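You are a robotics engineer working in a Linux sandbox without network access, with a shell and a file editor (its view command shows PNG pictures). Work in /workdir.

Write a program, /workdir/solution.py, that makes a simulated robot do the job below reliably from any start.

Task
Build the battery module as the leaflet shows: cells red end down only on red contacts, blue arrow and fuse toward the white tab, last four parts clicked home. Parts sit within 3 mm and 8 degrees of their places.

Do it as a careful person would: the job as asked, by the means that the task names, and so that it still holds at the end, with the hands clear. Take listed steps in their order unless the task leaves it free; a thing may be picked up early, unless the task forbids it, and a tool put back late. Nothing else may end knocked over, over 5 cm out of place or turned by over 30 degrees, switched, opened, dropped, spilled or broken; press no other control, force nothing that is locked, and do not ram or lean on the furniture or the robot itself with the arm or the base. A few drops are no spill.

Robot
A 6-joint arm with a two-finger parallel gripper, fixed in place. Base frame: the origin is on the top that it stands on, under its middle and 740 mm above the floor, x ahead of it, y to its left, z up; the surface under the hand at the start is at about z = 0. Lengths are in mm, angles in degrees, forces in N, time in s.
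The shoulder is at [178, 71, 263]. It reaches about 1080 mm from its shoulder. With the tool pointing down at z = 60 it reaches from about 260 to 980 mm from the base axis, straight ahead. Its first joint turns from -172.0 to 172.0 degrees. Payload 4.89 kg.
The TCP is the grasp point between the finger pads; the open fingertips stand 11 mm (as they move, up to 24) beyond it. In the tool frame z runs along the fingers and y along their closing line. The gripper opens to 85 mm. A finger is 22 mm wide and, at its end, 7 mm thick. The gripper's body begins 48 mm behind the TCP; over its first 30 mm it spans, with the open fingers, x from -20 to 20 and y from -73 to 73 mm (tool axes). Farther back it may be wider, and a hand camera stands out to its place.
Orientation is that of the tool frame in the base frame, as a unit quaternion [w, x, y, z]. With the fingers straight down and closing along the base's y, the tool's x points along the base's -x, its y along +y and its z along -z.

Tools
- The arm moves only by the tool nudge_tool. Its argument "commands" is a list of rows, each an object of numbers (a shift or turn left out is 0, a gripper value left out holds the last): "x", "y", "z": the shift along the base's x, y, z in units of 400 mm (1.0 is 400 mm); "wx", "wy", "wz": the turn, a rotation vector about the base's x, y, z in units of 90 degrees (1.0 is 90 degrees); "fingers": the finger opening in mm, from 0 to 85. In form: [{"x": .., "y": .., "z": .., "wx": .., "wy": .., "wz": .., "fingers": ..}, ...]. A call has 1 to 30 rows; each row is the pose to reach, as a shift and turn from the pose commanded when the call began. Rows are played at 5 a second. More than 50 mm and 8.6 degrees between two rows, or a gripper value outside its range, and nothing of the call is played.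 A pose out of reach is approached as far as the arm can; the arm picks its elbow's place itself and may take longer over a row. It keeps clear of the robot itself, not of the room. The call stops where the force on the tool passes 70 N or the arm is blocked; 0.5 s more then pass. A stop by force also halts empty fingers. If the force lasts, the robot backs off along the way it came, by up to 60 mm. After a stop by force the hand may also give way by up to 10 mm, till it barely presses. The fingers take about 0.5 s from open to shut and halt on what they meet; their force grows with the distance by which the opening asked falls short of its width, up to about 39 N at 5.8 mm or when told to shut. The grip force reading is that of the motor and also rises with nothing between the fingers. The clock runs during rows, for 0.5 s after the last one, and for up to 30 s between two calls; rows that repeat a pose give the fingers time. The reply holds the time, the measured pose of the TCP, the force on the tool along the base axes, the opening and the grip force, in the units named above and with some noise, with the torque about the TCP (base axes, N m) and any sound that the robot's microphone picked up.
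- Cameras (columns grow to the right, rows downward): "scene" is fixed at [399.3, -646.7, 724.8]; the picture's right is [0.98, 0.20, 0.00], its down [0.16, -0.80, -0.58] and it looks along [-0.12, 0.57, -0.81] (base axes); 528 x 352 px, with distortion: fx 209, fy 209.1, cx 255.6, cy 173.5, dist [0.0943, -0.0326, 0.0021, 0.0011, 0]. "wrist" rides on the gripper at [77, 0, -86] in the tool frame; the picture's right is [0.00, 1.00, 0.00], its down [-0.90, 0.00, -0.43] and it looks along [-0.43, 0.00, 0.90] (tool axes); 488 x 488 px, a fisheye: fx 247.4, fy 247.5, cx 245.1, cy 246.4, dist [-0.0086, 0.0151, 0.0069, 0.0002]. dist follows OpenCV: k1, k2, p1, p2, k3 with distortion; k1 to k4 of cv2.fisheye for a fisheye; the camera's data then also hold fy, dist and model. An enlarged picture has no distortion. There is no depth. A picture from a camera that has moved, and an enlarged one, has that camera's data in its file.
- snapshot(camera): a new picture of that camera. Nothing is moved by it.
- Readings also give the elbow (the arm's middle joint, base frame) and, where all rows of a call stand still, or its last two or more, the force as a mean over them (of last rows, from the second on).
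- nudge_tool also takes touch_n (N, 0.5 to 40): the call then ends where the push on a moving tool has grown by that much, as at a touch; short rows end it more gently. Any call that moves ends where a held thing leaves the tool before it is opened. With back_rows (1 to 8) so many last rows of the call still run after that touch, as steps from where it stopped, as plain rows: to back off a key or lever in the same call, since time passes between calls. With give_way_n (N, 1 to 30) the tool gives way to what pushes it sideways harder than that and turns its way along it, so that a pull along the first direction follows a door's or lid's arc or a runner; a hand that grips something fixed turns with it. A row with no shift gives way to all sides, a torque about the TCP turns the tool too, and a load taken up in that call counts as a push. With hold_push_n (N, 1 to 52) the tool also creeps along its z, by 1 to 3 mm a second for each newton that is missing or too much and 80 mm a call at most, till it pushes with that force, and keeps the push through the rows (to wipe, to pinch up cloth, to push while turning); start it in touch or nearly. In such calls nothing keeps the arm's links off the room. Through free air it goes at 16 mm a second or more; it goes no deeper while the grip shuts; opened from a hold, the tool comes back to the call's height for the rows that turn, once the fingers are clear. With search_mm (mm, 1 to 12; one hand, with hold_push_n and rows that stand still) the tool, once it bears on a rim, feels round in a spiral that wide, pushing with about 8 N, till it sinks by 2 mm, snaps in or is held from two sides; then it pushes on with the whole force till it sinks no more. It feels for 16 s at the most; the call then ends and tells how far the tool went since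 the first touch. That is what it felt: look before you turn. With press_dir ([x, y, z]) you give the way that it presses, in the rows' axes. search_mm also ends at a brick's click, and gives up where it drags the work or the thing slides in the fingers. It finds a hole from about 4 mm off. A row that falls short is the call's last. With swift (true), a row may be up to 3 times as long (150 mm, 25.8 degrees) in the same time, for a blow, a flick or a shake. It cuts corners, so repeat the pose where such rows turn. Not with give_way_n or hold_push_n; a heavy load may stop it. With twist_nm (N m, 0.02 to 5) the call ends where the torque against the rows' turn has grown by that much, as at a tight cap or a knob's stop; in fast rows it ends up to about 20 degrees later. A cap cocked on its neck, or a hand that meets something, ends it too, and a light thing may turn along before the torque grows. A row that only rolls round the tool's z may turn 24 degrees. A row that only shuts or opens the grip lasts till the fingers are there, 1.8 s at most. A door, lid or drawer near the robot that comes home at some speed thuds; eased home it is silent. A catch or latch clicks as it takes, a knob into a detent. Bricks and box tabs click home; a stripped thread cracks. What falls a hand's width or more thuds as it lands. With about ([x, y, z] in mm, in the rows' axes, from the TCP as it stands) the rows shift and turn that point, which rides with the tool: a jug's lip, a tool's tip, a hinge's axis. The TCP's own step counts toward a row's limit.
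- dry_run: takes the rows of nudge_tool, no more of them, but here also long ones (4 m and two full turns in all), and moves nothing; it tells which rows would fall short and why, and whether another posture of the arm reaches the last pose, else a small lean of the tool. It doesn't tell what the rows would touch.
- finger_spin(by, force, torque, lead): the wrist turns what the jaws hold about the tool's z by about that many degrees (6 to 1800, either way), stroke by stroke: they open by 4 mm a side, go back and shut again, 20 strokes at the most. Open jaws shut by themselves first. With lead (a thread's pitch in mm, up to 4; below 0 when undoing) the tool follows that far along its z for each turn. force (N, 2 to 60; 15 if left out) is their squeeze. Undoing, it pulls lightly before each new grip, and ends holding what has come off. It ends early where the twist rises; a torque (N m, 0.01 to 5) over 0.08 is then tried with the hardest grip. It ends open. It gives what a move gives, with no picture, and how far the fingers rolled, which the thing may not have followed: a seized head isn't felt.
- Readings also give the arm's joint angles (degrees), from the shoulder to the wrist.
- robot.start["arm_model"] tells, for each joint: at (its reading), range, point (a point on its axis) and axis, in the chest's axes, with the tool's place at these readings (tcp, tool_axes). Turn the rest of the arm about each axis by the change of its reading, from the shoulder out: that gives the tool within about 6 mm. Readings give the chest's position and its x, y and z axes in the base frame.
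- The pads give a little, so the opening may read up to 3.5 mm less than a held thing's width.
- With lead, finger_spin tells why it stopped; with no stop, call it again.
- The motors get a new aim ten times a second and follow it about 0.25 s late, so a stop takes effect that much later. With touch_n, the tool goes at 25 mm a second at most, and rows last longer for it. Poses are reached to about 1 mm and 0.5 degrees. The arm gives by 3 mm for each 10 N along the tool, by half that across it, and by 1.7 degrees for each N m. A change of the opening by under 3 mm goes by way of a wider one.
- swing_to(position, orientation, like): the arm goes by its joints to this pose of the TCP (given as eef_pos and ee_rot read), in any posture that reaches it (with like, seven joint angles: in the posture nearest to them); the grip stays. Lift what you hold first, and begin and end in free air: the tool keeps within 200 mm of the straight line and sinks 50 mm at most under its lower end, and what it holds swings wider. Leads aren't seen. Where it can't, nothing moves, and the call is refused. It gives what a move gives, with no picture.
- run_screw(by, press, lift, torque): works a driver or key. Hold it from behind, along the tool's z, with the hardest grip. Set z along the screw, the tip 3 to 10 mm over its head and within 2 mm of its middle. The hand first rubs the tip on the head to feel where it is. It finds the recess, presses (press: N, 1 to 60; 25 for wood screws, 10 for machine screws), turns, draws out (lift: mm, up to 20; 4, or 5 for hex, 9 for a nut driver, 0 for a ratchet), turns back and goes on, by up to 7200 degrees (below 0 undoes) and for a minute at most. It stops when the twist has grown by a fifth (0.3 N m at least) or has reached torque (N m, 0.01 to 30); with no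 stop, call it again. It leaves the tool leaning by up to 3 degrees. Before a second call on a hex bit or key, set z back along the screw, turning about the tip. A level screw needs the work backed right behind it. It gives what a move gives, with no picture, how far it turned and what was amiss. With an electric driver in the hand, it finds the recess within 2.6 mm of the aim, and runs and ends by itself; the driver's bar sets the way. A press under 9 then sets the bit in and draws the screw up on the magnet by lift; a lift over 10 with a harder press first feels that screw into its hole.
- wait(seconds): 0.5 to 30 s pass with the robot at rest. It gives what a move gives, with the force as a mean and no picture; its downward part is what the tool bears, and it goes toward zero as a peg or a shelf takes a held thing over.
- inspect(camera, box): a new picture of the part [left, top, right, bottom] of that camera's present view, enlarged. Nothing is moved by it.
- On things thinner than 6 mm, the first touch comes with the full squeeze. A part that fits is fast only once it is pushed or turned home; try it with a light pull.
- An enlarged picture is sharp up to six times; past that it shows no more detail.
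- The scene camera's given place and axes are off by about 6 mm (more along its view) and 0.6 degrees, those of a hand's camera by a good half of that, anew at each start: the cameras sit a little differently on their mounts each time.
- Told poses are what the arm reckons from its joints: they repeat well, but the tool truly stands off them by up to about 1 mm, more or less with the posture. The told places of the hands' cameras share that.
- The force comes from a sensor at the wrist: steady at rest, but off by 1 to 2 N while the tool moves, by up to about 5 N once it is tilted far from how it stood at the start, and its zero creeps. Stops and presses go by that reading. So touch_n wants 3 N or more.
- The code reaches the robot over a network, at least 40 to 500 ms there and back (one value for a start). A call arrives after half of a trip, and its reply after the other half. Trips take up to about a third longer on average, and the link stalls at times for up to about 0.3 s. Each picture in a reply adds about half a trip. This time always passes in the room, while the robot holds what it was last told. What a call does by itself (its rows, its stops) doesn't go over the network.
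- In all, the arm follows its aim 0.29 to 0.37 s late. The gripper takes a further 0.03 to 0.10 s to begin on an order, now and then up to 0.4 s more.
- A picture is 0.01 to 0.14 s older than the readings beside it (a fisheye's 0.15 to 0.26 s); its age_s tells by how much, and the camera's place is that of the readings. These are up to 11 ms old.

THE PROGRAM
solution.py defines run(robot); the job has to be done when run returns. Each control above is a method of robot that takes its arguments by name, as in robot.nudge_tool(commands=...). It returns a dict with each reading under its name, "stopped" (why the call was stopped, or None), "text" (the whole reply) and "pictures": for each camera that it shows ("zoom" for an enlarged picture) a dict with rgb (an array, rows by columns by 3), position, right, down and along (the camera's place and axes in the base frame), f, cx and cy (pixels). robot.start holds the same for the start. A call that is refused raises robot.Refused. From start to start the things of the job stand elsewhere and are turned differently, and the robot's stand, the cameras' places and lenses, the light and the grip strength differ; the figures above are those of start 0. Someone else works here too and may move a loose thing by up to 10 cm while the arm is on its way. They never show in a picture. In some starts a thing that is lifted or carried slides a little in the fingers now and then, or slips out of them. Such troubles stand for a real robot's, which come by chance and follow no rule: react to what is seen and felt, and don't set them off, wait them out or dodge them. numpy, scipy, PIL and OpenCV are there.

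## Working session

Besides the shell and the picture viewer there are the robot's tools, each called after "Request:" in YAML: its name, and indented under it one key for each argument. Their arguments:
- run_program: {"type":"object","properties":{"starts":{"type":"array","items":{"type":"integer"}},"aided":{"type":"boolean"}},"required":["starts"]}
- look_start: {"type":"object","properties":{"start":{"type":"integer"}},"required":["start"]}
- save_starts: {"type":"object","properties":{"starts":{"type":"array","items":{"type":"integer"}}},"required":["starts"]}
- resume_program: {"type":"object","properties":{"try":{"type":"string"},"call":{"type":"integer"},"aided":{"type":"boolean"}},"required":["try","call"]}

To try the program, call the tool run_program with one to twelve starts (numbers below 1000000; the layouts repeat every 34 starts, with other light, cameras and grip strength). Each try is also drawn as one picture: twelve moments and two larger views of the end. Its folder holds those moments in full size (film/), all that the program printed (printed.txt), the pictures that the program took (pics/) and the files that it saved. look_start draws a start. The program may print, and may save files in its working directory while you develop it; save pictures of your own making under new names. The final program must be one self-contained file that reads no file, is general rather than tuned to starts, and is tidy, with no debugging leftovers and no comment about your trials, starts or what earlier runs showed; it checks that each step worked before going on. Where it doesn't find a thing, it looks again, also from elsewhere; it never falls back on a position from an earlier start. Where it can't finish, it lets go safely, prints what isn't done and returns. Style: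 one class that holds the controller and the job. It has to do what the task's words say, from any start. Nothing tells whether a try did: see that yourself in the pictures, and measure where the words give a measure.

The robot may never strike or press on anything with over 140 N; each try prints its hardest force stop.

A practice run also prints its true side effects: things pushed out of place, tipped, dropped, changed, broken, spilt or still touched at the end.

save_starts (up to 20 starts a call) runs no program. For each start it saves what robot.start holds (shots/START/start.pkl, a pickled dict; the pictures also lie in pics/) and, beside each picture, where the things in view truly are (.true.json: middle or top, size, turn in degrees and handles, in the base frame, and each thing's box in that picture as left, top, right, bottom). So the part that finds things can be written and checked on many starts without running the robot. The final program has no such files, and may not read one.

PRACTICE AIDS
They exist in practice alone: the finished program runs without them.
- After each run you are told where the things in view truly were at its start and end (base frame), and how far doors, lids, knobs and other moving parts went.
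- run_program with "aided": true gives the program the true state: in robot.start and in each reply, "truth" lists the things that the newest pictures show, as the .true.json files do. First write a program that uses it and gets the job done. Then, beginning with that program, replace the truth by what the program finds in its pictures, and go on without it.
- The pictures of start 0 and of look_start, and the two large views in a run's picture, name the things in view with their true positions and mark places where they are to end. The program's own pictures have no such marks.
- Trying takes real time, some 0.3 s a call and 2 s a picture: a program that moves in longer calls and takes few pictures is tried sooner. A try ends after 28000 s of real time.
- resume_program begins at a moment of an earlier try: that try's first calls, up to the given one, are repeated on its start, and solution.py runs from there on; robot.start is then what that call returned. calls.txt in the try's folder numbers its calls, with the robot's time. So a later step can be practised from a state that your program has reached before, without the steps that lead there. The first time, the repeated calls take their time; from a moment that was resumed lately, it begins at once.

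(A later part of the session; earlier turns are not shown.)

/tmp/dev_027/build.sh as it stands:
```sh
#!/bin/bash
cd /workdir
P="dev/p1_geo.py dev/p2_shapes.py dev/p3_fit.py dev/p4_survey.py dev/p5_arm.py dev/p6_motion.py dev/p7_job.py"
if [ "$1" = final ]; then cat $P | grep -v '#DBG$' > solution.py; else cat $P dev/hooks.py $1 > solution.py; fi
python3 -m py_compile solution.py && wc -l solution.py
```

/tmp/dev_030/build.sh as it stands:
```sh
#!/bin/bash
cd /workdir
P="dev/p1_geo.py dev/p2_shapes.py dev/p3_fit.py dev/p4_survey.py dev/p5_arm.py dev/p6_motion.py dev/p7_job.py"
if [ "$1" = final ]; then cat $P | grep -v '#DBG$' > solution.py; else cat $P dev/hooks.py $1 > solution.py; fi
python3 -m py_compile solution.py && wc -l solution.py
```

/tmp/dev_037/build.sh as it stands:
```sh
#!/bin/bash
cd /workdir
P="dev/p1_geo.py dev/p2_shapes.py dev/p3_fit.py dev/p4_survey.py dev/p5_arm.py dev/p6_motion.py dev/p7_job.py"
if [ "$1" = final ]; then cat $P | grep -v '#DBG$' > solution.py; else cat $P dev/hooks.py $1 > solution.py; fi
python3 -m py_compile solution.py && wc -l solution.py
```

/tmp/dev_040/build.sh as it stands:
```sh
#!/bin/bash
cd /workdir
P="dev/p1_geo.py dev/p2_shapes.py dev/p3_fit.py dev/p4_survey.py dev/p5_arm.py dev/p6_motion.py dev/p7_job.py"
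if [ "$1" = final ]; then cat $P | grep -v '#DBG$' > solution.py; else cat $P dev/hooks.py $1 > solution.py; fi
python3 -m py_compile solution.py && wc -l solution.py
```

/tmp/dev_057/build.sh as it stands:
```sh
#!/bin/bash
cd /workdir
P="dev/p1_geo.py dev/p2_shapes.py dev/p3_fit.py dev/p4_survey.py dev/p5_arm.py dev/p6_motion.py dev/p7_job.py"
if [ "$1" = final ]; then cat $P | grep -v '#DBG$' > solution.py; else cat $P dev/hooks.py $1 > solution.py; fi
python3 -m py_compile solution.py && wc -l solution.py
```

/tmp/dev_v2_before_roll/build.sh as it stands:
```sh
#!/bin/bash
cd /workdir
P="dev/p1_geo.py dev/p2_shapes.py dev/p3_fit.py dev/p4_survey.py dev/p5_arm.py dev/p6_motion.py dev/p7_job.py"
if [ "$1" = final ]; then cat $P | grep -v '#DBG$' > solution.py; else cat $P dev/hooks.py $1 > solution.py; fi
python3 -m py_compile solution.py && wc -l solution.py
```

Request:
run_program:
  starts: [320,321,322,323,324,325,326,327,328,329,330,331]
  aided: true

```text
start 320: the program ran to its end; ended at 1045 s after 675 calls; force stops 0; side effects: none; picture: runs/059_start320/film.png
truly, at the start (base frame, mm): green battery cell middle [798.0, -241.0, 33.0], turned 157.0 degrees; green battery cell middle [676.0, -303.0, 39.0], turned 143.0 degrees; green battery cell middle [644.0, -382.0, 33.0], turned -24.0 degrees; green battery cell middle [523.0, -323.0, 33.0], turned 153.0 degrees; green battery cell middle [702.0, -247.0, 39.0], turned -148.0 degrees; green battery cell middle [554.0, -99.0, 33.0], turned -22.0 degrees; green battery cell middle [493.0, -139.0, 33.0], turned 95.0 degrees; bus plate middle [351.0, -137.0, 27.0], turned 28.0 degrees; spacer sleeve middle [234.0, -246.0, 13.0], turned 37.0 degrees; guard board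 middle [248.0, -359.0, 16.0], turned 34.0 degrees; retainer cap middle [48.0, -517.0, 9.0], turned -51.0 degrees; orange fuse middle [55.0, -241.0, 5.0], turned 158.0 degrees; module case middle [541.0, -413.0, 68.0], turned -158.0 degrees; module lid middle [48.0, -392.0, 7.0], turned -168.0 degrees; contact base middle [400.0, -306.0, 22.0], turned 180.0 degrees; cell rack middle [650.0, -275.0, 9.0], turned 180.0 degrees
truly, at the end (base frame, mm): green battery cell middle [423.0, -297.0, 48.0], turned -37.0 degrees; green battery cell middle [423.0, -324.0, 48.0], turned -65.0 degrees; green battery cell middle [400.0, -283.0, 48.0], turned -63.0 degrees; green battery cell middle [399.0, -337.0, 48.0], turned 80.0 degrees; bus plate middle [399.0, -309.0, 100.0], turned 180.0 degrees; spacer sleeve middle [398.0, -310.0, 98.0], turned 55.0 degrees; guard board middle [197.0, -333.0, 9.0], turned -97.0 degrees; retainer cap middle [48.0, -517.0, 9.0], turned -51.0 degrees; orange fuse middle [55.0, -241.0, 5.0], turned 158.0 degrees; module case middle [541.0, -413.0, 68.0], turned -158.0 degrees; module lid middle [48.0, -392.0, 7.0], turned -168.0 degrees; cell rack middle [650.0, -275.0, 9.0], turned -180.0 degrees
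plan {(11, 'slip'): 0.47, (9, 'slip'): 0.37, (8, 'hand'): 0.12, (10, 'hand'): 0.86, (7, 'noin'): 0.22, 'made': 1} @ 53.8
Trouble: injected: the bus plate does not go in. @ 470.8
Trouble: injected: the sleeve is not to be made out. @ 552.8
forced drop board [ 329.9 -335.4  169.2] from base 74 @ 636.2
Trouble: the board was dropped. @ 639.3
Trouble: the board does not sit in its place. @ 663.0
Trouble: the board is not where it was seen. @ 684.0
Trouble: the board is not where it was seen. @ 710.6
Trouble: the board is not where it was seen. @ 736.1
Trouble: the board is not where it was seen. @ 772.9
Trouble: the board is not where it was seen. @ 808.3
Trouble: there is no clear way. @ 842.3
Trouble: the board is not where it was seen. @ 892.8
Trouble: the board is not where it was seen. @ 947.6
Trouble: the board is not where it was seen. @ 1002.2
Trouble: there is no clear way. @ 1040.5
Given up, as too many tries have failed.  Not done: board, cap, fuse, case, lid. @ 1040.5

start 321: the program ran to its end; ended at 1487 s after 862 calls; force stops 0; side effects: none; picture: runs/059_start321/film.png
truly, at the start (base frame, mm): green battery cell middle [846.0, -451.0, 33.0], turned -177.0 degrees; green battery cell middle [758.0, -359.0, 33.0], turned -77.0 degrees; green battery cell middle [637.0, -368.0, 33.0], turned -15.0 degrees; green battery cell middle [571.0, -474.0, 33.0], turned 10.0 degrees; green battery cell middle [829.0, -185.0, 39.0], turned -128.0 degrees; green battery cell middle [780.0, -202.0, 39.0], turned -105.0 degrees; green battery cell middle [694.0, -206.0, 39.0], turned 24.0 degrees; bus plate middle [509.0, -149.0, 27.0], turned -149.0 degrees; spacer sleeve middle [350.0, -278.0, 13.0], turned -135.0 degrees;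 guard board middle [374.0, -96.0, 10.0], turned 0.0 degrees; retainer cap middle [390.0, -472.0, 9.0], turned -30.0 degrees; orange fuse middle [73.0, -382.0, 5.0], turned -84.0 degrees; module case middle [738.0, -527.0, 68.0], turned 65.0 degrees; module lid middle [203.0, -391.0, 7.0], turned 113.0 degrees; module leaflet middle [427.0, -647.0, 133.0], turned 172.0 degrees; board rest middle [350.0, -360.0, 5.0], turned 180.0 degrees
truly, at the end (base frame, mm): module case middle [500.0, -310.0, 92.0], turned 62.0 degrees; module lid middle [500.0, -310.0, 162.0], turned 180.0 degrees; contact base middle [500.0, -307.0, 22.0], turned 180.0 degrees; board rest middle [350.0, -360.0, 5.0], turned 180.0 degrees; fuse block middle [245.0, -295.0, 9.0], turned 180.0 degrees; module leaflet middle [427.0, -647.0, 133.0], turned 172.0 degrees; cell rack middle [789.0, -228.0, 9.0], turned -160.0 degrees
plan {(12, 'slip'): 0.29, (9, 'slip'): 0.12, (10, 'hand'): 0.51, (13, 'hand'): 0.8, (7, 'noin'): 0.84, 'made': 1} @ 62.8
Trouble: the cell has left the fingers. @ 237.0
Trouble: the cell does not sit in its place. @ 267.7
Trouble: injected: the bus plate does not go in. @ 646.3
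forced drop board [372.9 -95.8 117.9] from base 249 @ 767.8
Trouble: the board was dropped. @ 771.3
Trouble: the board is not to be made out in the hand. @ 816.9
Trouble: injected: the cap is not to be made out. @ 909.0
forced drop case [ 729.3 -521.   101. ] from base 312 @ 1112.7
Trouble: the case was dropped. @ 1116.2
Trouble: the case is not where it was seen. @ 1270.6
Trouble: the lid has left the fingers. @ 1365.3
Trouble: injected: the lid is not to be made out. @ 1404.1
The module is built. @ 1481.5

start 322: the program ran to its end; ended at 1536 s after 915 calls; force stops 0; side effects: none; picture: runs/059_start322/film.png
truly, at the start (base frame, mm): green battery cell middle [184.0, -360.0, 33.0], turned -28.0 degrees; green battery cell middle [364.0, -284.0, 39.0], turned -33.0 degrees; green battery cell middle [416.0, -280.0, 39.0], turned -10.0 degrees; green battery cell middle [632.0, -153.0, 33.0], turned -87.0 degrees; green battery cell middle [342.0, -342.0, 39.0], turned 36.0 degrees; green battery cell middle [429.0, -509.0, 33.0], turned -164.0 degrees; green battery cell middle [407.0, -412.0, 33.0], turned -114.0 degrees; bus plate middle [762.0, -385.0, 27.0], turned 42.0 degrees; spacer sleeve middle [871.0, -119.0, 13.0], turned -89.0 degrees; guard board middle [973.0, -286.0, 10.0], turned -93.0 degrees; retainer cap middle [859.0, -381.0, 9.0], turned 51.0 degrees; orange fuse middle [835.0, -255.0, 7.0], turned -156.0 degrees; module case middle [425.0, -149.0, 68.0], turned 85.0 degrees; module lid middle [769.0, -141.0, 7.0], turned -179.0 degrees; cell rack middle [392.0, -310.0, 9.0], turned 4.0 degrees
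truly, at the end (base frame, mm): green battery cell middle [601.0, -317.0, 48.0], turned -86.0 degrees; green battery cell middle [624.0, -304.0, 48.0], turned -95.0 degrees; green battery cell middle [576.0, -276.0, 48.0], turned 128.0 degrees; green battery cell middle [577.0, -303.0, 48.0], turned -95.0 degrees; bus plate middle [600.0, -288.0, 100.0], turned 2.0 degrees; guard board middle [600.0, -288.0, 121.0], turned 2.0 degrees; retainer cap middle [600.0, -288.0, 123.0], turned 172.0 degrees; orange fuse middle [601.0, -311.0, 138.0], turned -178.0 degrees; module case middle [425.0, -149.0, 68.0], turned 85.0 degrees; module lid middle [769.0, -141.0, 7.0], turned -179.0 degrees; contact base middle [600.0, -293.0, 22.0], turned 1.0 degrees; board rest middle [750.0, -240.0, 5.0], turned 0.0 degrees; cell rack middle [392.0, -310.0, 9.0], turned 4.0 degrees; fuse block middle [874.0, -255.0, 9.0], turned -12.0 degrees; module leaflet middle [725.0, 40.0, 133.0], turned 6.0 degrees
plan {(9, 'slip'): 0.8, (7, 'slip'): 0.39, (13, 'hand'): 0.39, (10, 'hand'): 0.96, (8, 'noin'): 0.64, 'made': 1} @ 71.9
forced drop bus plate [ 734.6 -370.7   92.6] from base 156 @ 491.3
Trouble: the bus plate was dropped. @ 494.6
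Trouble: injected: the sleeve does not go in. @ 566.7
forced drop board [ 767.7 -405.    43.8] from base 203 @ 649.1
Trouble: the board was dropped. @ 652.4
Trouble: injected: the cap is not to be made out. @ 726.2
Trouble: the fuse does not sit in its place. @ 873.8
Trouble: the fuse lies so that it cannot be gripped. @ 917.1
Trouble: the fuse lies so that it cannot be gripped. @ 953.2
Trouble: the fuse lies so that it cannot be gripped. @ 999.0
Trouble: the fuse lies so that it cannot be gripped. @ 1045.8
Trouble: the fuse lies so that it cannot be gripped. @ 1100.3
Trouble: the fuse lies so that it cannot be gripped. @ 1149.9
Trouble: the fuse lies so that it cannot be gripped. @ 1216.2
Trouble: the fuse is not where it was seen. @ 1288.1
Trouble: the fuse is not where it was seen. @ 1368.5
Trouble: the fuse is not where it was seen. @ 1448.7
Trouble: the fuse is not where it was seen. @ 1520.3
Given up, as too many tries have failed.  Not done: fuse, case, lid. @ 1520.3

start 323: the program ran to its end; ended at 1414 s after 840 calls; force stops 0; side effects: none; picture: runs/059_start323/film.png
truly, at the start (base frame, mm): green battery cell middle [969.0, -346.0, 33.0], turned 103.0 degrees; green battery cell middle [843.0, -228.0, 39.0], turned 147.0 degrees; green battery cell middle [791.0, -232.0, 39.0], turned 170.0 degrees; green battery cell middle [555.0, -394.0, 33.0], turned -143.0 degrees; green battery cell middle [866.0, -171.0, 39.0], turned -144.0 degrees; green battery cell middle [814.0, -174.0, 39.0], turned -121.0 degrees; green battery cell middle [740.0, -75.0, 33.0], turned 82.0 degrees; bus plate middle [578.0, -92.0, 27.0], turned -29.0 degrees; spacer sleeve middle [589.0, -457.0, 13.0], turned -90.0 degrees; guard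 board middle [354.0, -55.0, 10.0], turned 110.0 degrees; retainer cap middle [479.0, -125.0, 9.0], turned 165.0 degrees; orange fuse middle [368.0, -145.0, 5.0], turned -123.0 degrees; module case middle [757.0, -382.0, 68.0], turned 155.0 degrees; module lid middle [182.0, -315.0, 7.0], turned 129.0 degrees; fuse block middle [295.0, -245.0, 9.0], turned 180.0 degrees; board rest middle [400.0, -310.0, 5.0], turned 180.0 degrees
truly, at the end (base frame, mm): module case middle [550.0, -260.0, 92.0], turned -113.0 degrees; module lid middle [550.0, -260.0, 161.0], turned 180.0 degrees; contact base middle [550.0, -257.0, 22.0], turned 180.0 degrees; board rest middle [400.0, -310.0, 5.0], turned 180.0 degrees; fuse block middle [295.0, -245.0, 9.0], turned 180.0 degrees; cell rack middle [816.0, -202.0, 9.0], turned -176.0 degrees; module leaflet middle [559.0, -614.0, 133.0], turned 176.0 degrees
plan {(12, 'slip'): 0.48, (11, 'slip'): 0.45, (7, 'hand'): 0.77, (9, 'hand'): 0.69, (8, 'noin'): 0.36, 'made': 1} @ 61.7
Trouble: the cell has left the fingers. @ 133.3
Trouble: the cell does not sit in its place. @ 161.4
Trouble: the cell has left the fingers. @ 585.0
Trouble: injected: the bus plate is not to be made out. @ 659.4
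Trouble: injected: the sleeve does not go in. @ 752.3
Trouble: injected: the board is not to be made out. @ 841.7
Trouble: the board has left the fingers. @ 849.5
Trouble: the board has left the fingers. @ 888.7
Trouble: the board does not sit in its place. @ 914.7
forced drop fuse [ 456.1 -141.8   31.5] from base 152 @ 1046.3
Trouble: the fuse was dropped. @ 1049.8
forced drop case [ 724.  -360.8  147. ] from base 200 @ 1178.5
Trouble: the case was dropped. @ 1182.1
The module is built. @ 1409.6

start 324: the program ran to its end; ended at 1966 s after 1152 calls; force stops 0; side effects: none; picture: runs/059_start324/film.png
truly, at the start (base frame, mm): green battery cell middle [852.0, -413.0, 33.0], turned -130.0 degrees; green battery cell middle [733.0, -300.0, 39.0], turned 145.0 degrees; green battery cell middle [681.0, -302.0, 39.0], turned 168.0 degrees; green battery cell middle [410.0, -470.0, 33.0], turned 166.0 degrees; green battery cell middle [719.0, -120.0, 33.0], turned 124.0 degrees; green battery cell middle [695.0, -178.0, 13.0], turned 178.0 degrees; green battery cell middle [605.0, -144.0, 33.0], turned 1.0 degrees; bus plate middle [283.0, -233.0, 27.0], turned -169.0 degrees; spacer sleeve middle [53.0, -294.0, 13.0], turned -69.0 degrees; guard board middle [450.0, -117.0, 10.0], turned -3.0 degrees; retainer cap middle [75.0, -456.0, 9.0], turned 148.0 degrees; orange fuse middle [347.0, -414.0, 5.0], turned 180.0 degrees; module case middle [691.0, -413.0, 68.0], turned 170.0 degrees; module lid middle [155.0, -484.0, 7.0], turned -3.0 degrees; contact base middle [450.0, -306.0, 22.0], turned 180.0 degrees; cell rack middle [706.0, -273.0, 9.0], turned -178.0 degrees
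truly, at the end (base frame, mm): green battery cell middle [428.0, -325.0, 48.0], turned -4.0 degrees; green battery cell middle [474.0, -297.0, 48.0], turned 153.0 degrees; green battery cell middle [427.0, -298.0, 48.0], turned -179.0 degrees; green battery cell middle [475.0, -324.0, 48.0], turned 141.0 degrees; green battery cell middle [450.0, -283.0, 48.0], turned 102.0 degrees; green battery cell middle [451.0, -338.0, 48.0], turned -16.0 degrees; bus plate middle [451.0, -312.0, 100.0], turned -178.0 degrees; spacer sleeve middle [451.0, -311.0, 98.0], turned -7.0 degrees; guard board middle [451.0, -312.0, 121.0], turned -179.0 degrees; retainer cap middle [541.0, -100.0, 9.0], turned 58.0 degrees; orange fuse middle [347.0, -414.0, 5.0], turned 180.0 degrees; module case middle [691.0, -413.0, 68.0], turned 170.0 degrees; module lid middle [155.0, -484.0, 7.0], turned -3.0 degrees; contact base middle [450.0, -307.0, 22.0], turned -179.0 degrees; cell rack middle [706.0, -273.0, 9.0], turned -178.0 degrees; board rest middle [300.0, -360.0, 5.0], turned 180.0 degrees
plan {(7, 'slip'): 0.26, (10, 'slip'): 0.72, (8, 'hand'): 0.78, (11, 'hand'): 0.58, (13, 'noin'): 0.47, 'made': 1} @ 64.7
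Trouble: the cell has left the fingers. @ 369.8
forced drop bus plate [ 283.9 -231.9   42.4] from base 184 @ 528.4
Trouble: the bus plate was dropped. @ 531.9
Trouble: injected: the sleeve is not to be made out. @ 608.9
forced drop cap [ 194.9 -469.    44.6] from base 301 @ 740.9
Trouble: the cap was dropped. @ 744.4
Trouble: the cap does not go in. @ 853.6
Trouble: the fingers missed the cap. @ 903.4
Trouble: the cap does not go in. @ 1022.2
Trouble: the cap does not go in. @ 1156.0
Trouble: the cap is not where it was seen. @ 1212.5
Trouble: the cap does not go in. @ 1343.8
Trouble: the cap does not go in. @ 1509.7
Trouble: the cap does not go in. @ 1670.6
Trouble: the cap does not go in. @ 1831.9
Trouble: the cap is not where it was seen. @ 1901.6
Trouble: the cap is not where it was seen. @ 1960.2
Given up, as too many tries have failed.  Not done: cap, fuse, case, lid. @ 1960.2

start 325: the program ran to its end; ended at 1631 s after 974 calls; force stops 0; side effects: none; picture: runs/059_start325/film.png
truly, at the start (base frame, mm): green battery cell middle [924.0, -397.0, 33.0], turned -172.0 degrees; green battery cell middle [789.0, -222.0, 39.0], turned 122.0 degrees; green battery cell middle [539.0, -450.0, 33.0], turned -15.0 degrees; green battery cell middle [513.0, -417.0, 13.0], turned 176.0 degrees; green battery cell middle [833.0, -179.0, 39.0], turned -169.0 degrees; green battery cell middle [784.0, -161.0, 39.0], turned -146.0 degrees; green battery cell middle [622.0, -142.0, 33.0], turned -67.0 degrees; bus plate middle [517.0, -136.0, 27.0], turned -11.0 degrees; spacer sleeve middle [420.0, -176.0, 13.0], turned -166.0 degrees; guard board middle [362.0, -426.0, 15.0], turned 106.0 degrees; retainer cap middle [520.0, -501.0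, 9.0], turned -55.0 degrees; orange fuse middle [295.0, -168.0, 5.0], turned -75.0 degrees; module case middle [663.0, -456.0, 68.0], turned -104.0 degrees; module lid middle [150.0, -375.0, 7.0], turned -78.0 degrees; board rest middle [408.0, -380.0, 5.0], turned 172.0 degrees; fuse block middle [295.0, -295.0, 9.0], turned 180.0 degrees
truly, at the end (base frame, mm): guard board middle [549.0, -310.0, 121.0], turned 179.0 degrees; retainer cap middle [549.0, -311.0, 123.0], turned -115.0 degrees; orange fuse middle [549.0, -285.0, 133.0], turned -1.0 degrees; module case middle [550.0, -311.0, 92.0], turned -124.0 degrees; module lid middle [430.0, -278.0, 7.0], turned 57.0 degrees; contact base middle [550.0, -307.0, 22.0], turned -180.0 degrees; board rest middle [401.0, -385.0, 5.0], turned 176.0 degrees; fuse block middle [295.0, -295.0, 9.0], turned 180.0 degrees; cell rack middle [775.0, -187.0, 9.0], turned 159.0 degrees; module leaflet middle [623.0, -638.0, 133.0], turned -178.0 degrees
plan {(13, 'slip'): 0.88, (9, 'slip'): 0.87, (10, 'hand'): 0.17, (12, 'hand'): 0.18, (11, 'noin'): 0.44, 'made': 1} @ 75.3
Trouble: the cell has left the fingers. @ 112.0
Trouble: the cell does not sit in its place. @ 141.7
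forced drop board [ 532.3 -329.1  175.5] from base 26 @ 671.7
Trouble: the board was dropped. @ 675.1
Trouble: the board does not sit in its place. @ 702.0
Trouble: injected: the cap is not to be made out. @ 776.6
Trouble: injected: the fuse does not go in. @ 920.3
Trouble: injected: the case is not to be made out. @ 1038.7
forced drop lid [ 475.2 -352.8  173.7] from base 86 @ 1155.8
Trouble: the lid was dropped. @ 1159.3
Trouble: the lid does not sit in its place. @ 1184.5
Trouble: the lid is not where it was seen. @ 1207.0
Trouble: the lid is not where it was seen. @ 1234.5
Trouble: the lid is not where it was seen. @ 1263.5
Trouble: the lid is not where it was seen. @ 1302.7
Trouble: the lid is not where it was seen. @ 1338.3
Trouble: the lid is not where it was seen. @ 1391.3
Trouble: the lid is not where it was seen. @ 1447.8
Trouble: the lid is not where it was seen. @ 1507.2
Trouble: the lid is not where it was seen. @ 1564.7
Trouble: the lid is not where it was seen. @ 1625.0
Given up, as too many tries have failed.  Not done: lid. @ 1625.0

start 326: the program ran to its end; ended at 1332 s after 860 calls; force stops 0; side effects: none; picture: runs/059_start326/film.png
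truly, at the start (base frame, mm): green battery cell middle [885.0, -166.0, 33.0], turned -122.0 degrees; green battery cell middle [729.0, -201.0, 39.0], turned 155.0 degrees; green battery cell middle [678.0, -212.0, 39.0], turned 178.0 degrees; green battery cell middle [566.0, -358.0, 13.0], turned 90.0 degrees; green battery cell middle [742.0, -140.0, 39.0], turned -136.0 degrees; green battery cell middle [691.0, -152.0, 39.0], turned -113.0 degrees; green battery cell middle [604.0, -110.0, 13.0], turned 11.0 degrees; bus plate middle [354.0, -69.0, 27.0], turned 121.0 degrees; spacer sleeve middle [452.0, -93.0, 13.0], turned 57.0 degrees; guard board middle [349.0, -456.0, 10.0], turned -7.0 degrees; retainer cap middle [136.0, -257.0, 9.0], turned 94.0 degrees; orange fuse middle [554.0, -295.0, 5.0], turned -110.0 degrees; module case middle [536.0, -455.0, 68.0], turned -78.0 degrees; module lid middle [198.0, -542.0, 7.0], turned -94.0 degrees; contact base middle [450.0, -306.0, 22.0], turned 180.0 degrees; cell rack middle [697.0, -179.0, 9.0], turned -168.0 degrees
truly, at the end (base frame, mm): module case middle [450.0, -310.0, 92.0], turned 47.0 degrees; module lid middle [450.0, -310.0, 161.0], turned 0.0 degrees; contact base middle [450.0, -307.0, 22.0], turned 180.0 degrees; board rest middle [300.0, -360.0, 5.0], turned 180.0 degrees; fuse block middle [195.0, -295.0, 9.0], turned 180.0 degrees; module leaflet middle [500.0, -641.0, 133.0], turned -175.0 degrees; cell rack middle [697.0, -179.0, 9.0], turned -168.0 degrees
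plan {(11, 'slip'): 0.42, (12, 'slip'): 0.91, (7, 'hand'): 0.66, (9, 'hand'): 0.25, (10, 'noin'): 0.8, 'made': 1} @ 59.1
Trouble: injected: the bus plate is not to be made out. @ 447.2
Trouble: the bus plate has left the fingers. @ 500.4
Trouble: the bus plate does not sit in its place. @ 524.5
Trouble: injected: the board is not to be made out. @ 636.3
Trouble: injected: the cap does not go in. @ 756.2
forced drop fuse [ 604.8 -315.7  172. ] from base 156 @ 845.9
Trouble: the fuse was dropped. @ 849.0
Trouble: there is no clear way. @ 906.2
forced drop case [ 471.7 -346.3  162.8] from base 41 @ 1014.1
Trouble: the case was dropped. @ 1017.3
Trouble: the case does not sit in its place. @ 1075.9
The module is built. @ 1328.4

start 327: the program ran to its end; ended at 1236 s after 724 calls; force stops 0; side effects: none; picture: runs/059_start327/film.png
truly, at the start (base frame, mm): green battery cell middle [900.0, -195.0, 33.0], turned -72.0 degrees; green battery cell middle [721.0, -191.0, 39.0], turned 163.0 degrees; green battery cell middle [672.0, -208.0, 39.0], turned -174.0 degrees; green battery cell middle [498.0, -482.0, 33.0], turned -153.0 degrees; green battery cell middle [726.0, -129.0, 39.0], turned -128.0 degrees; green battery cell middle [652.0, -88.0, 13.0], turned -153.0 degrees; green battery cell middle [593.0, -165.0, 39.0], turned -105.0 degrees; bus plate middle [443.0, -135.0, 27.0], turned 139.0 degrees; spacer sleeve middle [82.0, -397.0, 13.0], turned 177.0 degrees; guard board middle [406.0, -454.0, 10.0], turned -169.0 degrees; retainer cap middle [375.0, -230.0, 9.0], turned 114.0 degrees; orange fuse middle [225.0, -278.0, 7.0], turned 3.0 degrees; module case middle [750.0, -468.0, 68.0], turned -80.0 degrees; module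 lid middle [224.0, -528.0, 7.0], turned -146.0 degrees; board rest middle [350.0, -360.0, 5.0], turned 180.0 degrees; fuse block middle [264.0, -271.0, 9.0], turned -160.0 degrees
truly, at the end (base frame, mm): module case middle [500.0, -310.0, 92.0], turned -97.0 degrees; module lid middle [500.0, -311.0, 162.0], turned -180.0 degrees; contact base middle [500.0, -307.0, 22.0], turned 180.0 degrees; board rest middle [341.0, -346.0, 5.0], turned -174.0 degrees; cell rack middle [687.0, -173.0, 9.0], turned -160.0 degrees; fuse block middle [264.0, -271.0, 9.0], turned -160.0 degrees; module leaflet middle [531.0, -652.0, 133.0], turned -174.0 degrees
plan {(9, 'slip'): 0.74, (13, 'slip'): 0.81, (11, 'hand'): 0.13, (7, 'hand'): 0.39, (12, 'noin'): 0.23, 'made': 1} @ 65.4
Trouble: injected: the bus plate is not to be made out. @ 511.4
forced drop board [ 449.6 -400.9  128.2] from base 103 @ 674.2
Trouble: the board was dropped. @ 677.7
Trouble: the board does not sit in its place. @ 706.1
Trouble: the cap is not where it was seen. @ 769.7
Trouble: injected: the fuse is not to be made out. @ 898.2
Trouble: injected: the case does not go in. @ 1026.6
forced drop lid [ 425.5 -401.6  176.7] from base 118 @ 1140.5
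Trouble: the lid was dropped. @ 1144.1
Trouble: the lid does not sit in its place. @ 1170.6
The module is built. @ 1230.9

start 328: the program ran to its end; ended at 1397 s after 747 calls; force stops 0; side effects: none; picture: runs/059_start328/film.png
truly, at the start (base frame, mm): green battery cell middle [514.0, 23.0, 33.0], turned 159.0 degrees; green battery cell middle [404.0, -15.0, 13.0], turned -44.0 degrees; green battery cell middle [393.0, -99.0, 39.0], turned -62.0 degrees; green battery cell middle [439.0, -274.0, 33.0], turned -62.0 degrees; green battery cell middle [323.0, -233.0, 33.0], turned -169.0 degrees; green battery cell middle [334.0, -117.0, 39.0], turned 7.0 degrees; green battery cell middle [403.0, -342.0, 33.0], turned -63.0 degrees; bus plate middle [556.0, -458.0, 27.0], turned 114.0 degrees; spacer sleeve middle [637.0, -560.0, 13.0], turned -158.0 degrees; guard board middle [713.0, -417.0, 15.0], turned -122.0 degrees; retainer cap middle [767.0, -194.0, 9.0], turned 2.0 degrees; orange fuse middle [812.0, -407.0, 5.0], turned -155.0 degrees; module case middle [666.0, -116.0, 68.0], turned 116.0 degrees; module lid middle [975.0, -423.0, 7.0], turned 61.0 degrees; cell rack middle [355.0, -98.0, 9.0], turned -48.0 degrees
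truly, at the end (base frame, mm): module case middle [573.0, -276.0, 92.0], turned 110.0 degrees; module lid middle [572.0, -277.0, 162.0], turned 135.0 degrees; contact base middle [570.0, -279.0, 22.0], turned -45.0 degrees; board rest middle [714.0, -346.0, 5.0], turned -45.0 degrees; cell rack middle [355.0, -98.0, 9.0], turned -48.0 degrees; module leaflet middle [856.0, -56.0, 133.0], turned -42.0 degrees; fuse block middle [826.0, -439.0, 9.0], turned -66.0 degrees
plan {(8, 'slip'): 0.18, (13, 'slip'): 0.17, (11, 'hand'): 0.32, (12, 'hand'): 0.78, (7, 'noin'): 0.42, 'made': 1} @ 70.0
Trouble: the cell has left the fingers. @ 243.0
Trouble: injected: the bus plate does not go in. @ 597.8
Trouble: the bus plate is not where it was seen. @ 644.7
forced drop sleeve [ 637.4 -562.    42.7] from base 293 @ 725.7
Trouble: the sleeve was dropped. @ 729.7
Trouble: injected: the fuse is not to be made out. @ 989.5
Trouble: injected: the case is not to be made out. @ 1125.1
forced drop lid [ 917.  -434.    42.6] from base 378 @ 1250.3
Trouble: the lid was dropped. @ 1254.0
Trouble: the fingers met something on the way to the lid. @ 1287.2
The module is built. @ 1391.2

start 329: the program ran to its end; ended at 972 s after 682 calls; force stops 0; side effects: none; picture: runs/059_start329/film.png
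truly, at the start (base frame, mm): green battery cell middle [936.0, -215.0, 33.0], turned -133.0 degrees; green battery cell middle [802.0, -226.0, 13.0], turned 23.0 degrees; green battery cell middle [754.0, -300.0, 33.0], turned -137.0 degrees; green battery cell middle [550.0, -399.0, 33.0], turned 44.0 degrees; green battery cell middle [779.0, -102.0, 39.0], turned -127.0 degrees; green battery cell middle [730.0, -120.0, 39.0], turned -104.0 degrees; green battery cell middle [682.0, -138.0, 39.0], turned -81.0 degrees; bus plate middle [469.0, -148.0, 27.0], turned 173.0 degrees; spacer sleeve middle [393.0, -381.0, 13.0], turned -2.0 degrees; guard board middle [672.0, -396.0, 10.0], turned -8.0 degrees; retainer cap middle [250.0, -414.0, 9.0], turned 23.0 degrees; orange fuse middle [164.0, -229.0, 5.0], turned 133.0 degrees; module case middle [912.0, -378.0, 68.0], turned 124.0 degrees; module lid middle [278.0, -335.0, 7.0], turned 179.0 degrees; cell rack middle [740.0, -146.0, 9.0], turned -159.0 degrees; contact base middle [550.0, -256.0, 22.0], turned 180.0 degrees
truly, at the end (base frame, mm): green battery cell middle [573.0, -246.0, 48.0], turned 178.0 degrees; green battery cell middle [526.0, -245.0, 48.0], turned 56.0 degrees; green battery cell middle [573.0, -273.0, 48.0], turned -17.0 degrees; green battery cell middle [526.0, -273.0, 48.0], turned 92.0 degrees; green battery cell middle [549.0, -287.0, 48.0], turned -97.0 degrees; bus plate middle [548.0, -259.0, 100.0], turned -180.0 degrees; spacer sleeve middle [548.0, -258.0, 98.0], turned 14.0 degrees; guard board middle [619.0, -392.0, 9.0], turned 164.0 degrees; retainer cap middle [250.0, -414.0, 9.0], turned 23.0 degrees; orange fuse middle [164.0, -229.0, 5.0], turned 133.0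 degrees; module case middle [912.0, -378.0, 68.0], turned 124.0 degrees; module lid middle [278.0, -335.0, 7.0], turned 179.0 degrees; contact base middle [550.0, -256.0, 22.0], turned 179.0 degrees; module leaflet middle [489.0, -567.0, 133.0], turned -178.0 degrees; board rest middle [400.0, -310.0, 5.0], turned 180.0 degrees; cell rack middle [740.0, -146.0, 9.0], turned -159.0 degrees
plan {(9, 'slip'): 0.49, (11, 'slip'): 0.49, (13, 'hand'): 0.16, (7, 'hand'): 0.29, (8, 'noin'): 0.59, 'made': 1} @ 55.5
Trouble: injected: the bus plate is not to be made out. @ 415.8
Trouble: injected: the sleeve does not go in. @ 491.7
forced drop board [ 598.3 -328.4  143.3] from base 85 @ 564.1
Trouble: the board was dropped. @ 567.2
Trouble: the board does not sit in its place. @ 588.7
Trouble: the board is not where it was seen. @ 608.0
Trouble: the board is not where it was seen. @ 633.2
Trouble: the board is not where it was seen. @ 659.6
Trouble: the board is not where it was seen. @ 693.7
Trouble: the board is not where it was seen. @ 726.9
Trouble: the board is not where it was seen. @ 774.0
Trouble: the board is not where it was seen. @ 820.3
Trouble: the board is not where it was seen. @ 867.4
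Trouble: the board is not where it was seen. @ 918.5
Trouble: the board is not where it was seen. @ 966.6
Given up, as too many tries have failed.  Not done: board, cap, fuse, case, lid. @ 966.6

start 330: the program ran to its end; ended at 991 s after 647 calls; force stops 0; side effects: none; picture: runs/059_start330/film.png
truly, at the start (base frame, mm): green battery cell middle [971.0, -388.0, 33.0], turned 112.0 degrees; green battery cell middle [816.0, -128.0, 39.0], turned 126.0 degrees; green battery cell middle [766.0, -113.0, 39.0], turned 149.0 degrees; green battery cell middle [445.0, -221.0, 33.0], turned -39.0 degrees; green battery cell middle [857.0, -82.0, 39.0], turned -165.0 degrees; green battery cell middle [807.0, -67.0, 39.0], turned -142.0 degrees; green battery cell middle [758.0, -52.0, 39.0], turned -119.0 degrees; bus plate middle [515.0, -103.0, 27.0], turned -48.0 degrees; spacer sleeve middle [262.0, -337.0, 13.0], turned 91.0 degrees; guard board middle [379.0, -67.0, 10.0], turned 153.0 degrees; retainer cap middle [384.0, -165.0, 9.0], turned -135.0 degrees; orange fuse middle [189.0, -209.0, 5.0], turned -4.0 degrees; module case middle [790.0, -364.0, 68.0], turned 137.0 degrees; module lid middle [164.0, -324.0, 7.0], turned 139.0 degrees
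truly, at the end (base frame, mm): green battery cell middle [549.0, -287.0, 48.0], turned 134.0 degrees; green battery cell middle [526.0, -246.0, 48.0], turned -39.0 degrees; green battery cell middle [573.0, -275.0, 49.0], turned -164.0 degrees; green battery cell middle [526.0, -273.0, 48.0], turned 26.0 degrees; bus plate middle [540.0, -237.0, 100.0], turned -163.0 degrees; spacer sleeve middle [262.0, -337.0, 13.0], turned 91.0 degrees; guard board middle [379.0, -67.0, 10.0], turned 153.0 degrees; retainer cap middle [384.0, -165.0, 9.0], turned -135.0 degrees; orange fuse middle [189.0, -209.0, 5.0], turned -4.0 degrees; module case middle [748.0, -366.0, 68.0], turned 137.0 degrees; module lid middle [164.0, -324.0, 7.0], turned 139.0 degrees; fuse block middle [295.0, -245.0, 9.0], turned 180.0 degrees
plan {(7, 'slip'): 0.88, (8, 'slip'): 0.92, (12, 'hand'): 0.94, (10, 'hand'): 0.85, (13, 'noin'): 0.86, 'made': 1} @ 67.4
Trouble: the cell has left the fingers. @ 306.9
forced drop bus plate [ 546.7 -230.6   97. ] from base 29 @ 520.4
Trouble: the bus plate was dropped. @ 525.0
Trouble: the bus plate does not sit in its place. @ 578.7
Trouble: no bus plate is to be seen. @ 624.8
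Trouble: the bus plate is not where it was seen. @ 653.5
Trouble: the bus plate is not where it was seen. @ 680.3
Trouble: the bus plate is not where it was seen. @ 716.4
Trouble: the bus plate is not where it was seen. @ 753.3
Trouble: the bus plate is not where it was seen. @ 802.4
Trouble: no bus plate is to be seen. @ 846.1
Trouble: no bus plate is to be seen. @ 890.3
Trouble: the bus plate is not where it was seen. @ 940.9
Trouble: no bus plate is to be seen. @ 982.2
Given up, as too many tries have failed.  Not done: bus plate, sleeve, board, cap, fuse, case, lid. @ 982.2

start 331: the program ran to its end; ended at 2481 s after 1774 calls; force stops 0; side effects: none; picture: runs/059_start331/film.png
truly, at the start (base frame, mm): green battery cell middle [828.0, -131.0, 33.0], turned 152.0 degrees; green battery cell middle [805.0, -274.0, 39.0], turned 138.0 degrees; green battery cell middle [753.0, -269.0, 39.0], turned 161.0 degrees; green battery cell middle [706.0, -352.0, 33.0], turned 34.0 degrees; green battery cell middle [836.0, -220.0, 39.0], turned -153.0 degrees; green battery cell middle [784.0, -216.0, 39.0], turned -130.0 degrees; green battery cell middle [676.0, -104.0, 33.0], turned 72.0 degrees; bus plate middle [471.0, -101.0, 27.0], turned -153.0 degrees; spacer sleeve middle [419.0, -209.0, 13.0], turned -84.0 degrees; guard board middle [348.0, -103.0, 10.0], turned 88.0 degrees; retainer cap middle [395.0, 56.0, 9.0], turned 120.0 degrees; orange fuse middle [295.0, -182.0, 5.0], turned 40.0 degrees; module case middle [512.0, -390.0, 68.0], turned -111.0 degrees; module lid middle [216.0, -349.0, 7.0], turned 144.0 degrees; module leaflet middle [434.0, -565.0, 133.0], turned -179.0 degrees; fuse block middle [295.0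, -245.0, 9.0], turned 180.0 degrees
truly, at the end (base frame, mm): bus plate middle [551.0, -263.0, 100.0], turned -179.0 degrees; guard board middle [551.0, -263.0, 121.0], turned -179.0 degrees; retainer cap middle [551.0, -263.0, 124.0], turned -180.0 degrees; orange fuse middle [551.0, -238.0, 132.0], turned 2.0 degrees; module case middle [551.0, -261.0, 92.0], turned -126.0 degrees; module lid middle [216.0, -349.0, 7.0], turned 144.0 degrees; contact base middle [550.0, -257.0, 22.0], turned -179.0 degrees; board rest middle [400.0, -310.0, 5.0], turned 180.0 degrees; cell rack middle [781.0, -244.0, 9.0], turned 175.0 degrees; fuse block middle [295.0, -245.0, 9.0], turned 180.0 degrees; module leaflet middle [434.0, -565.0, 133.0], turned -179.0 degrees
plan {(12, 'slip'): 0.12, (13, 'slip'): 0.56, (7, 'hand'): 0.52, (8, 'hand'): 0.24, (10, 'noin'): 0.41, 'made': 1} @ 57.9
Trouble: injected: the bus plate is not to be made out. @ 500.0
Trouble: injected: the sleeve is not to be made out. @ 588.4
Trouble: injected: the cap does not go in. @ 713.4
forced drop case [ 510.2 -389.7   59.5] from base 135 @ 869.0
Trouble: the case was dropped. @ 872.3
Trouble: a part has not clicked home. @ 1175.9
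Trouble: a part has not clicked home. @ 1270.6
Trouble: a part has not clicked home. @ 1366.5
Trouble: a part has not clicked home. @ 1471.8
Trouble: a part has not clicked home. @ 1577.0
Trouble: a part has not clicked home. @ 1693.7
Trouble: a part has not clicked home. @ 1807.8
Trouble: a part has not clicked home. @ 1936.6
Trouble: a part has not clicked home. @ 2071.5
Trouble: a part has not clicked home. @ 2203.8
Trouble: a part has not clicked home. @ 2341.7
Trouble: a part has not clicked home. @ 2476.2
Given up, as too many tries have failed.  Not done: lid. @ 2476.2
```

```bash
cd /workdir; dev/build.sh final; cp solution.py /tmp/final_v3.py; L=runs/059_start322/log.txt; n=$(grep -n "STEP 11" $L | head -1 | cut -d: -f1); sed -n "$n,$((n+62))p" $L | cut -c1-210; echo ------; L=runs/059_start331/log.txt; n=$(grep -n "forced drop case" $L | head -1 | cut -d: -f1); sed -n "$n,$((n+95))p" $L | cut -c1-190
```

```text
1866 solution.py
DBG STEP 11 fuse t 804.4
DBG 70 t808 locate fuse 0.91 [ 835.  -255.5    7.3] tilt 87.6 [0.77] | true-est [-0.   0.5 -0.3] tilt 90 yaw -156.0
DBG grip fuse lean 30 room 0.76 suits True open 36
DBG 71 t815 locate fuse 0.87 [ 835.  -255.2    6.2] tilt 91.1 [0.58] | true-est [-0.   0.2  0.8] tilt 90 yaw -156.0
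DBG heard: pop 0 nudge_tool
DBG squeeze gap 29.2 F [-0.3  0.5  0. ] off [ 1.2 -0.1 -0.3]
DBG 72 t829 in hand fuse 0.84 [ 600.6 -316.   157.7] tilt 0.3 [-1.6  0.  -0.2] [ 0.9 -0.4 -0.4] | true-est [-0.6 -0.   0.3] tilt 1 yaw -177.0
DBG creep 7.1 [-0.4  0.1 -0.2]
DBG creep 6.0 [-0.1  0.3  0.1]
DBG creep 6.1 [-0.3  0.4  0. ]
DBG creep 5.0 [ 0.  -0.1 -0.3]
DBG creep 4.1 [ 0.  -0.2  1. ]
DBG creep 3.4 [-0.1 -0.5  2. ]
DBG creep 2.7 [-0.4 -0.1  1.9]
DBG creep 2.6 [-0.1 -0.2  1.9]
DBG creep 1.6 [-0.2 -0.6  1.5]
DBG creep 0.9 [ 0.  -0.5  1.9]
DBG creep 0.5 [-0.3 -0.4  2.9]
DBG creep -1.4 [ 0.  -1.3  1.9]
DBG felt [ 0.1 -1.   6.6] [ 0.1 -0.8  1.6] False
DBG creep 12.2 [ 0.2 -0.8  2.5]
DBG creep 12.1 [ 0.2 -0.8  2. ]
DBG creep 11.1 [ 0.  -0.7  3.9]
DBG creep 10.9 [ 0.  -0.4  3.4]
DBG creep 10.3 [-0.1 -1.1  5.1]
DBG creep 9.9 [ 0.3 -0.3  5.8]
DBG creep 9.5 [-0.4  0.1  7.5]
DBG creep 8.6 [-1.  -0.5  8. ]
DBG creep 8.2 [-0.2 -0.3  8.1]
DBG creep 7.8 [ 0.4  0.1 10.2]
DBG creep 7.6 [ 0.1 -0.3 10.5]
DBG creep 7.3 [-0.3  0.4 10.7]
DBG creep 6.7 [-0.5 -0.7 12.1]
DBG creep 5.7 [-0.3  0.1 11.8]
DBG creep 5.5 [-0.1 -2.3 14.5]
DBG 73 t868 built fuse 0.65 [ 600.5 -308.9  137.8] tilt 0.2 [-0.3  6.   6.8] [-0.1 -0.2  1.5] | true-est [-0.5 -2.1  0.2] tilt 9 yaw -178.0
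DBG 74 t874 built fuse 0.57 [ 600.5 -308.9  137.8] tilt 0.3 [-0.5  6.   6.8] [-0.1  0.2  1.4] | true-est [-0.5 -2.1  0.2] tilt 9 yaw -178.0
Trouble: the fuse does not sit in its place.
DBG stock [] missing {}
DBG STEP 11 fuse t 886.6
DBG creep 14.0 [-0.2  0.2  0.1]
DBG creep 13.1 [-0.1 -0.3 -0.3]
DBG creep 13.1 [-0.1 -0.1  0.2]
DBG creep 11.9 [ 0.7  0.  -0.1]
DBG creep 10.9 [-0.2  0.2  0.3]
DBG creep 10.5 [ 0.2 -0.1  1.5]
DBG creep 10.4 [ 0.3 -0.2  2.6]
DBG creep 10.3 [-0.4  0.1  4.5]
DBG creep 10.3 [0.  0.  4.6]
DBG creep 10.2 [-0.7  0.4  6.8]
DBG creep 10.0 [0.1 0.3 8.6]
DBG heard: snap 1 nudge_tool
DBG creep 9.1 [-1.3  1.   9.5]
DBG 75 t912 locate fuse 0.82 [ 600.6 -312.9  142. ] tilt 8.7 [0.61] | true-est [ 0.4  1.9 -4. ] tilt 8 yaw -178.0
DBG 76 t917 locate fuse 0.75 [ 600.4 -311.6  137.7] tilt 8.8 [0.47, 0.51] | true-est [0.6 0.6 0.3] tilt 8 yaw -178.0
DBG 77 t917 free fuse 0.44 [ 599.4 -305.3  139.2] tilt 43.1 | true-est [ 1.6 -5.7 -1.2] tilt 8 yaw -178.0
Trouble: the fuse lies so that it cannot be gripped.
DBG stock [] missing {}
DBG STEP 11 fuse t 941.6
DBG 78 t948 locate fuse 0.84 [ 600.3 -312.1  139.2] tilt 8.5 [0.63] | true-est [ 0.7  1.1 -1.2] tilt 8 yaw -178.0
DBG 79 t953 locate fuse 0.71 [ 600.7 -311.4  136.9] tilt 9.0 [0.39, 0.49] | true-est [0.3 0.4 1.1] tilt 8 yaw -178.0
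DBG 80 t953 free fuse 0.75 [ 600.6 -311.7  137.8] tilt 8.7 | true-est [0.4 0.7 0.2] tilt 8 yaw -178.0
Trouble: the fuse lies so that it cannot be gripped.
------
forced drop case [ 510.2 -389.7   59.5] from base 135
DBG truth [('case', 672, -437, 43, -92, 90)]
Trouble: the case was dropped.
DBG stock [] missing {'case': 1}
DBG stock [] missing {'case': 1}
DBG stock [] missing {'case': 1}
DBG stock [] missing {'case': 1}
DBG STEP 12 case t 914.9
DBG 74 t924 locate case 0.59 [ 670.1 -437.2   42.2] tilt 89.8 [0.47, 0.46] | true-est [1.9 0.2 0.8] tilt 90 yaw -92.0
DBG 75 t928 label case 0.00 [ 670.1 -437.2   42.2] tilt 89.8 [35.3 36. ] | true-est [1.9 0.2 0.8] tilt 90 yaw -92.0
DBG 76 t935 label case 0.00 [ 670.1 -437.2   42.2] tilt 89.8 [ 71.5 211.8] | true-est [1.9 0.2 0.8] tilt 90 yaw -92.0
DBG grip case lean 28 room 3.0 suits False open 21
DBG 77 t940 locate case 0.62 [ 669.8 -436.9   43. ] tilt 90.0 [0.62] | true-est [ 2.2 -0.1  0. ] tilt 90 yaw -92.0
DBG squeeze gap 2.6 F [-2.  -0.5 -0.3] off [ 0.3 -0.8 -0.5]
DBG 78 t971 locate case 0.76 [577.2 -85.8  42.4] tilt 90.1 [0.7] | true-est [1.8 0.8 0.6] tilt 90 yaw -93.0
DBG 79 t976 label case 0.00 [577.2 -85.8  42.4] tilt 90.1 [ 7.6 35.9] | true-est [1.8 0.8 0.6] tilt 90 yaw -93.0
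DBG 80 t984 label case 0.00 [577.2 -85.8  42.4] tilt 90.1 [44.6 73.4] | true-est [1.8 0.8 0.6] tilt 90 yaw -93.0
DBG grip case lean -28 room 3.0 suits False open 21
DBG 81 t989 locate case 0.65 [577.3 -85.6  43. ] tilt 90.0 [0.65] | true-est [1.7 0.6 0. ] tilt 90 yaw -93.0
DBG squeeze gap 2.6 F [-1.4 -1.5  0.1] off [-0.3 -0.3  0.2]
DBG 82 t1019 locate case 0.61 [514.3 -78.1  68. ] tilt 0.0 [0.61] | true-est [0.7 0.1 0. ] tilt 180 yaw -129.0
DBG grip case lean 0 room 3.0 suits True open 17
DBG 83 t1023 locate case 0.61 [514.5 -78.1  68. ] tilt 0.0 [0.61] | true-est [0.5 0.1 0. ] tilt 180 yaw -129.0
DBG squeeze gap 3.3 F [-0.9 -0.5  1.3] off [0.3 0.1 0.3]
DBG 84 t1035 in hand case 0.61 [ 547.8 -260.6  236.7] tilt 0.2 [-0.8 -0.9 -0.1] [0.3 0.1 0.2] | true-est [1.2 0.6 0.3] tilt 180 yaw -127.0
DBG felt [-0.6  0.2  4. ] [-1.5 -0.9 -0.1] False
DBG creep 8.8 [-1.4 -0.3  1.3]
DBG creep 8.6 [-1.1  0.2  0.9]
DBG creep 7.4 [-0.9  0.2  0.6]
DBG creep 7.2 [-0.9  0.4  0.8]
DBG creep 6.3 [-0.8  0.3  1.8]
DBG creep 6.2 [-0.8  0.6  3.4]
DBG creep 6.2 [0.4 1.2 5.9]
DBG creep 6.2 [0.4 1.3 5.9]
DBG creep 6.1 [-1.  -0.4  7.8]
DBG creep 6.1 [ 0.1  1.4 10.6]
DBG creep 6.0 [-0.2  0.6 12.7]
DBG creep 6.0 [ 0.1  0.8 12.1]
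DBG creep 6.0 [ 0.   0.7 14.6]
DBG creep 5.9 [-0.8  1.2 16.7]
DBG creep 5.9 [-0.5 -0.4 18.5]
DBG creep 5.8 [-0.9  1.1 21.3]
DBG creep 5.8 [-1.   0.1 20. ]
DBG creep 5.8 [ 0.6 -1.  22.6]
DBG creep 5.6 [-0.9 -1.1 23.4]
DBG creep 4.5 [-0.1  2.1 22.2]
DBG creep 4.5 [ 0.6 -0.1 24.6]
DBG creep 4.1 [-1.4 -2.9 25. ]
DBG creep 3.7 [-0.6  2.4 27.2]
DBG 85 t1086 built case 0.79 [ 548.1 -260.2   92.9] tilt 0.1 [-0.7  0.4  0.9] [0.1 0.  1.1] | true-est [ 0.9  0.2 -0.9] tilt 180 yaw -128.0
DBG TRUTH 13 [('green battery cell', [526.0, -274.0, 48.0], 3.0, 180), ('green battery cell', [573.0, -248.0, 48.0], 117.0, 0), ('green battery cell', [525.0, -247.0, 48.0], 35.0, 0), ('gree
DBG STEP 13 lid t 1085.8
DBG creep 14.1 [ 0.7 -0.2  0. ]
DBG creep 13.4 [0.2 0.  0.2]
DBG creep 12.5 [ 0.  -0.1  0.7]
DBG creep 11.7 [0.3 0.2 0.4]
DBG creep 11.1 [ 0.3  0.3 -0.3]
DBG creep 11.1 [ 0.4 -0.3 -0.6]
DBG creep 10.1 [ 0.7 -0.1 -0.5]
DBG creep 8.9 [ 0.4  0.6 -0.4]
DBG creep 8.5 [0.1 0.4 1.2]
DBG creep 8.5 [0.1 0.6 1.8]
DBG creep 8.4 [-0.6  0.9  4.5]
DBG creep 8.4 [-0.8  1.3  6.3]
DBG creep 8.2 [-0.4 -0.7  5.9]
DBG creep 8.2 [-1.  -0.7  8.8]
DBG creep 8.1 [ 0.4  1.  11.7]
DBG creep 8.1 [-1.5  0.3 13.9]
DBG creep 8.0 [-0.2 -0.4 13.7]
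DBG creep 7.9 [ 0.   0.4 15.7]
DBG creep 7.9 [-0.7  0.3 18.8]
DBG creep 7.8 [-0.9  1.1 21.1]
DBG creep 7.8 [-0.8  0.8 21.2]
DBG creep 7.8 [-0.8  0.  23.4]
DBG creep 7.7 [-1.3  0.  25.8]
DBG creep 7.7 [-0.9 -0.2 27.8]
DBG creep 14.1 [ 0.1  0.1 -0.6]
DBG creep 14.1 [ 0.   0.  -0.1]
DBG creep 13.0 [-0.4  0.4 -0.5]
DBG creep 12.1 [ 0.1  0.1 -0.4]
DBG creep 11.0 [ 0.1  0.5 -0.1]
DBG creep 10.2 [-0.4  0.4  0.3]
DBG creep 9.1 [-0.6  0.9  0.3]
DBG creep 9.1 [-1.   0.4  0.8]
DBG creep 8.9 [-0.8  1.1  3.1]
DBG creep 8.8 [-1.4  1.5  5.6]
DBG creep 8.8 [0.2 0.1 5.5]
DBG creep 8.7 [-0.2  0.9  7.7]
DBG creep 8.6 [-0.9 -0.1  9.7]
DBG creep 8.6 [ 0.2  0.4 11.8]
DBG creep 8.7 [ 0.2  0.4 12.4]
DBG creep 8.6 [-0.9  0.3 14.4]
DBG creep 8.5 [-0.4  0.9 16.8]
DBG creep 8.5 [-0.4  1.  19.4]
DBG creep 8.5 [ 0.2  1.5 19.5]
DBG creep 8.4 [-0.3  1.6 21.8]
```

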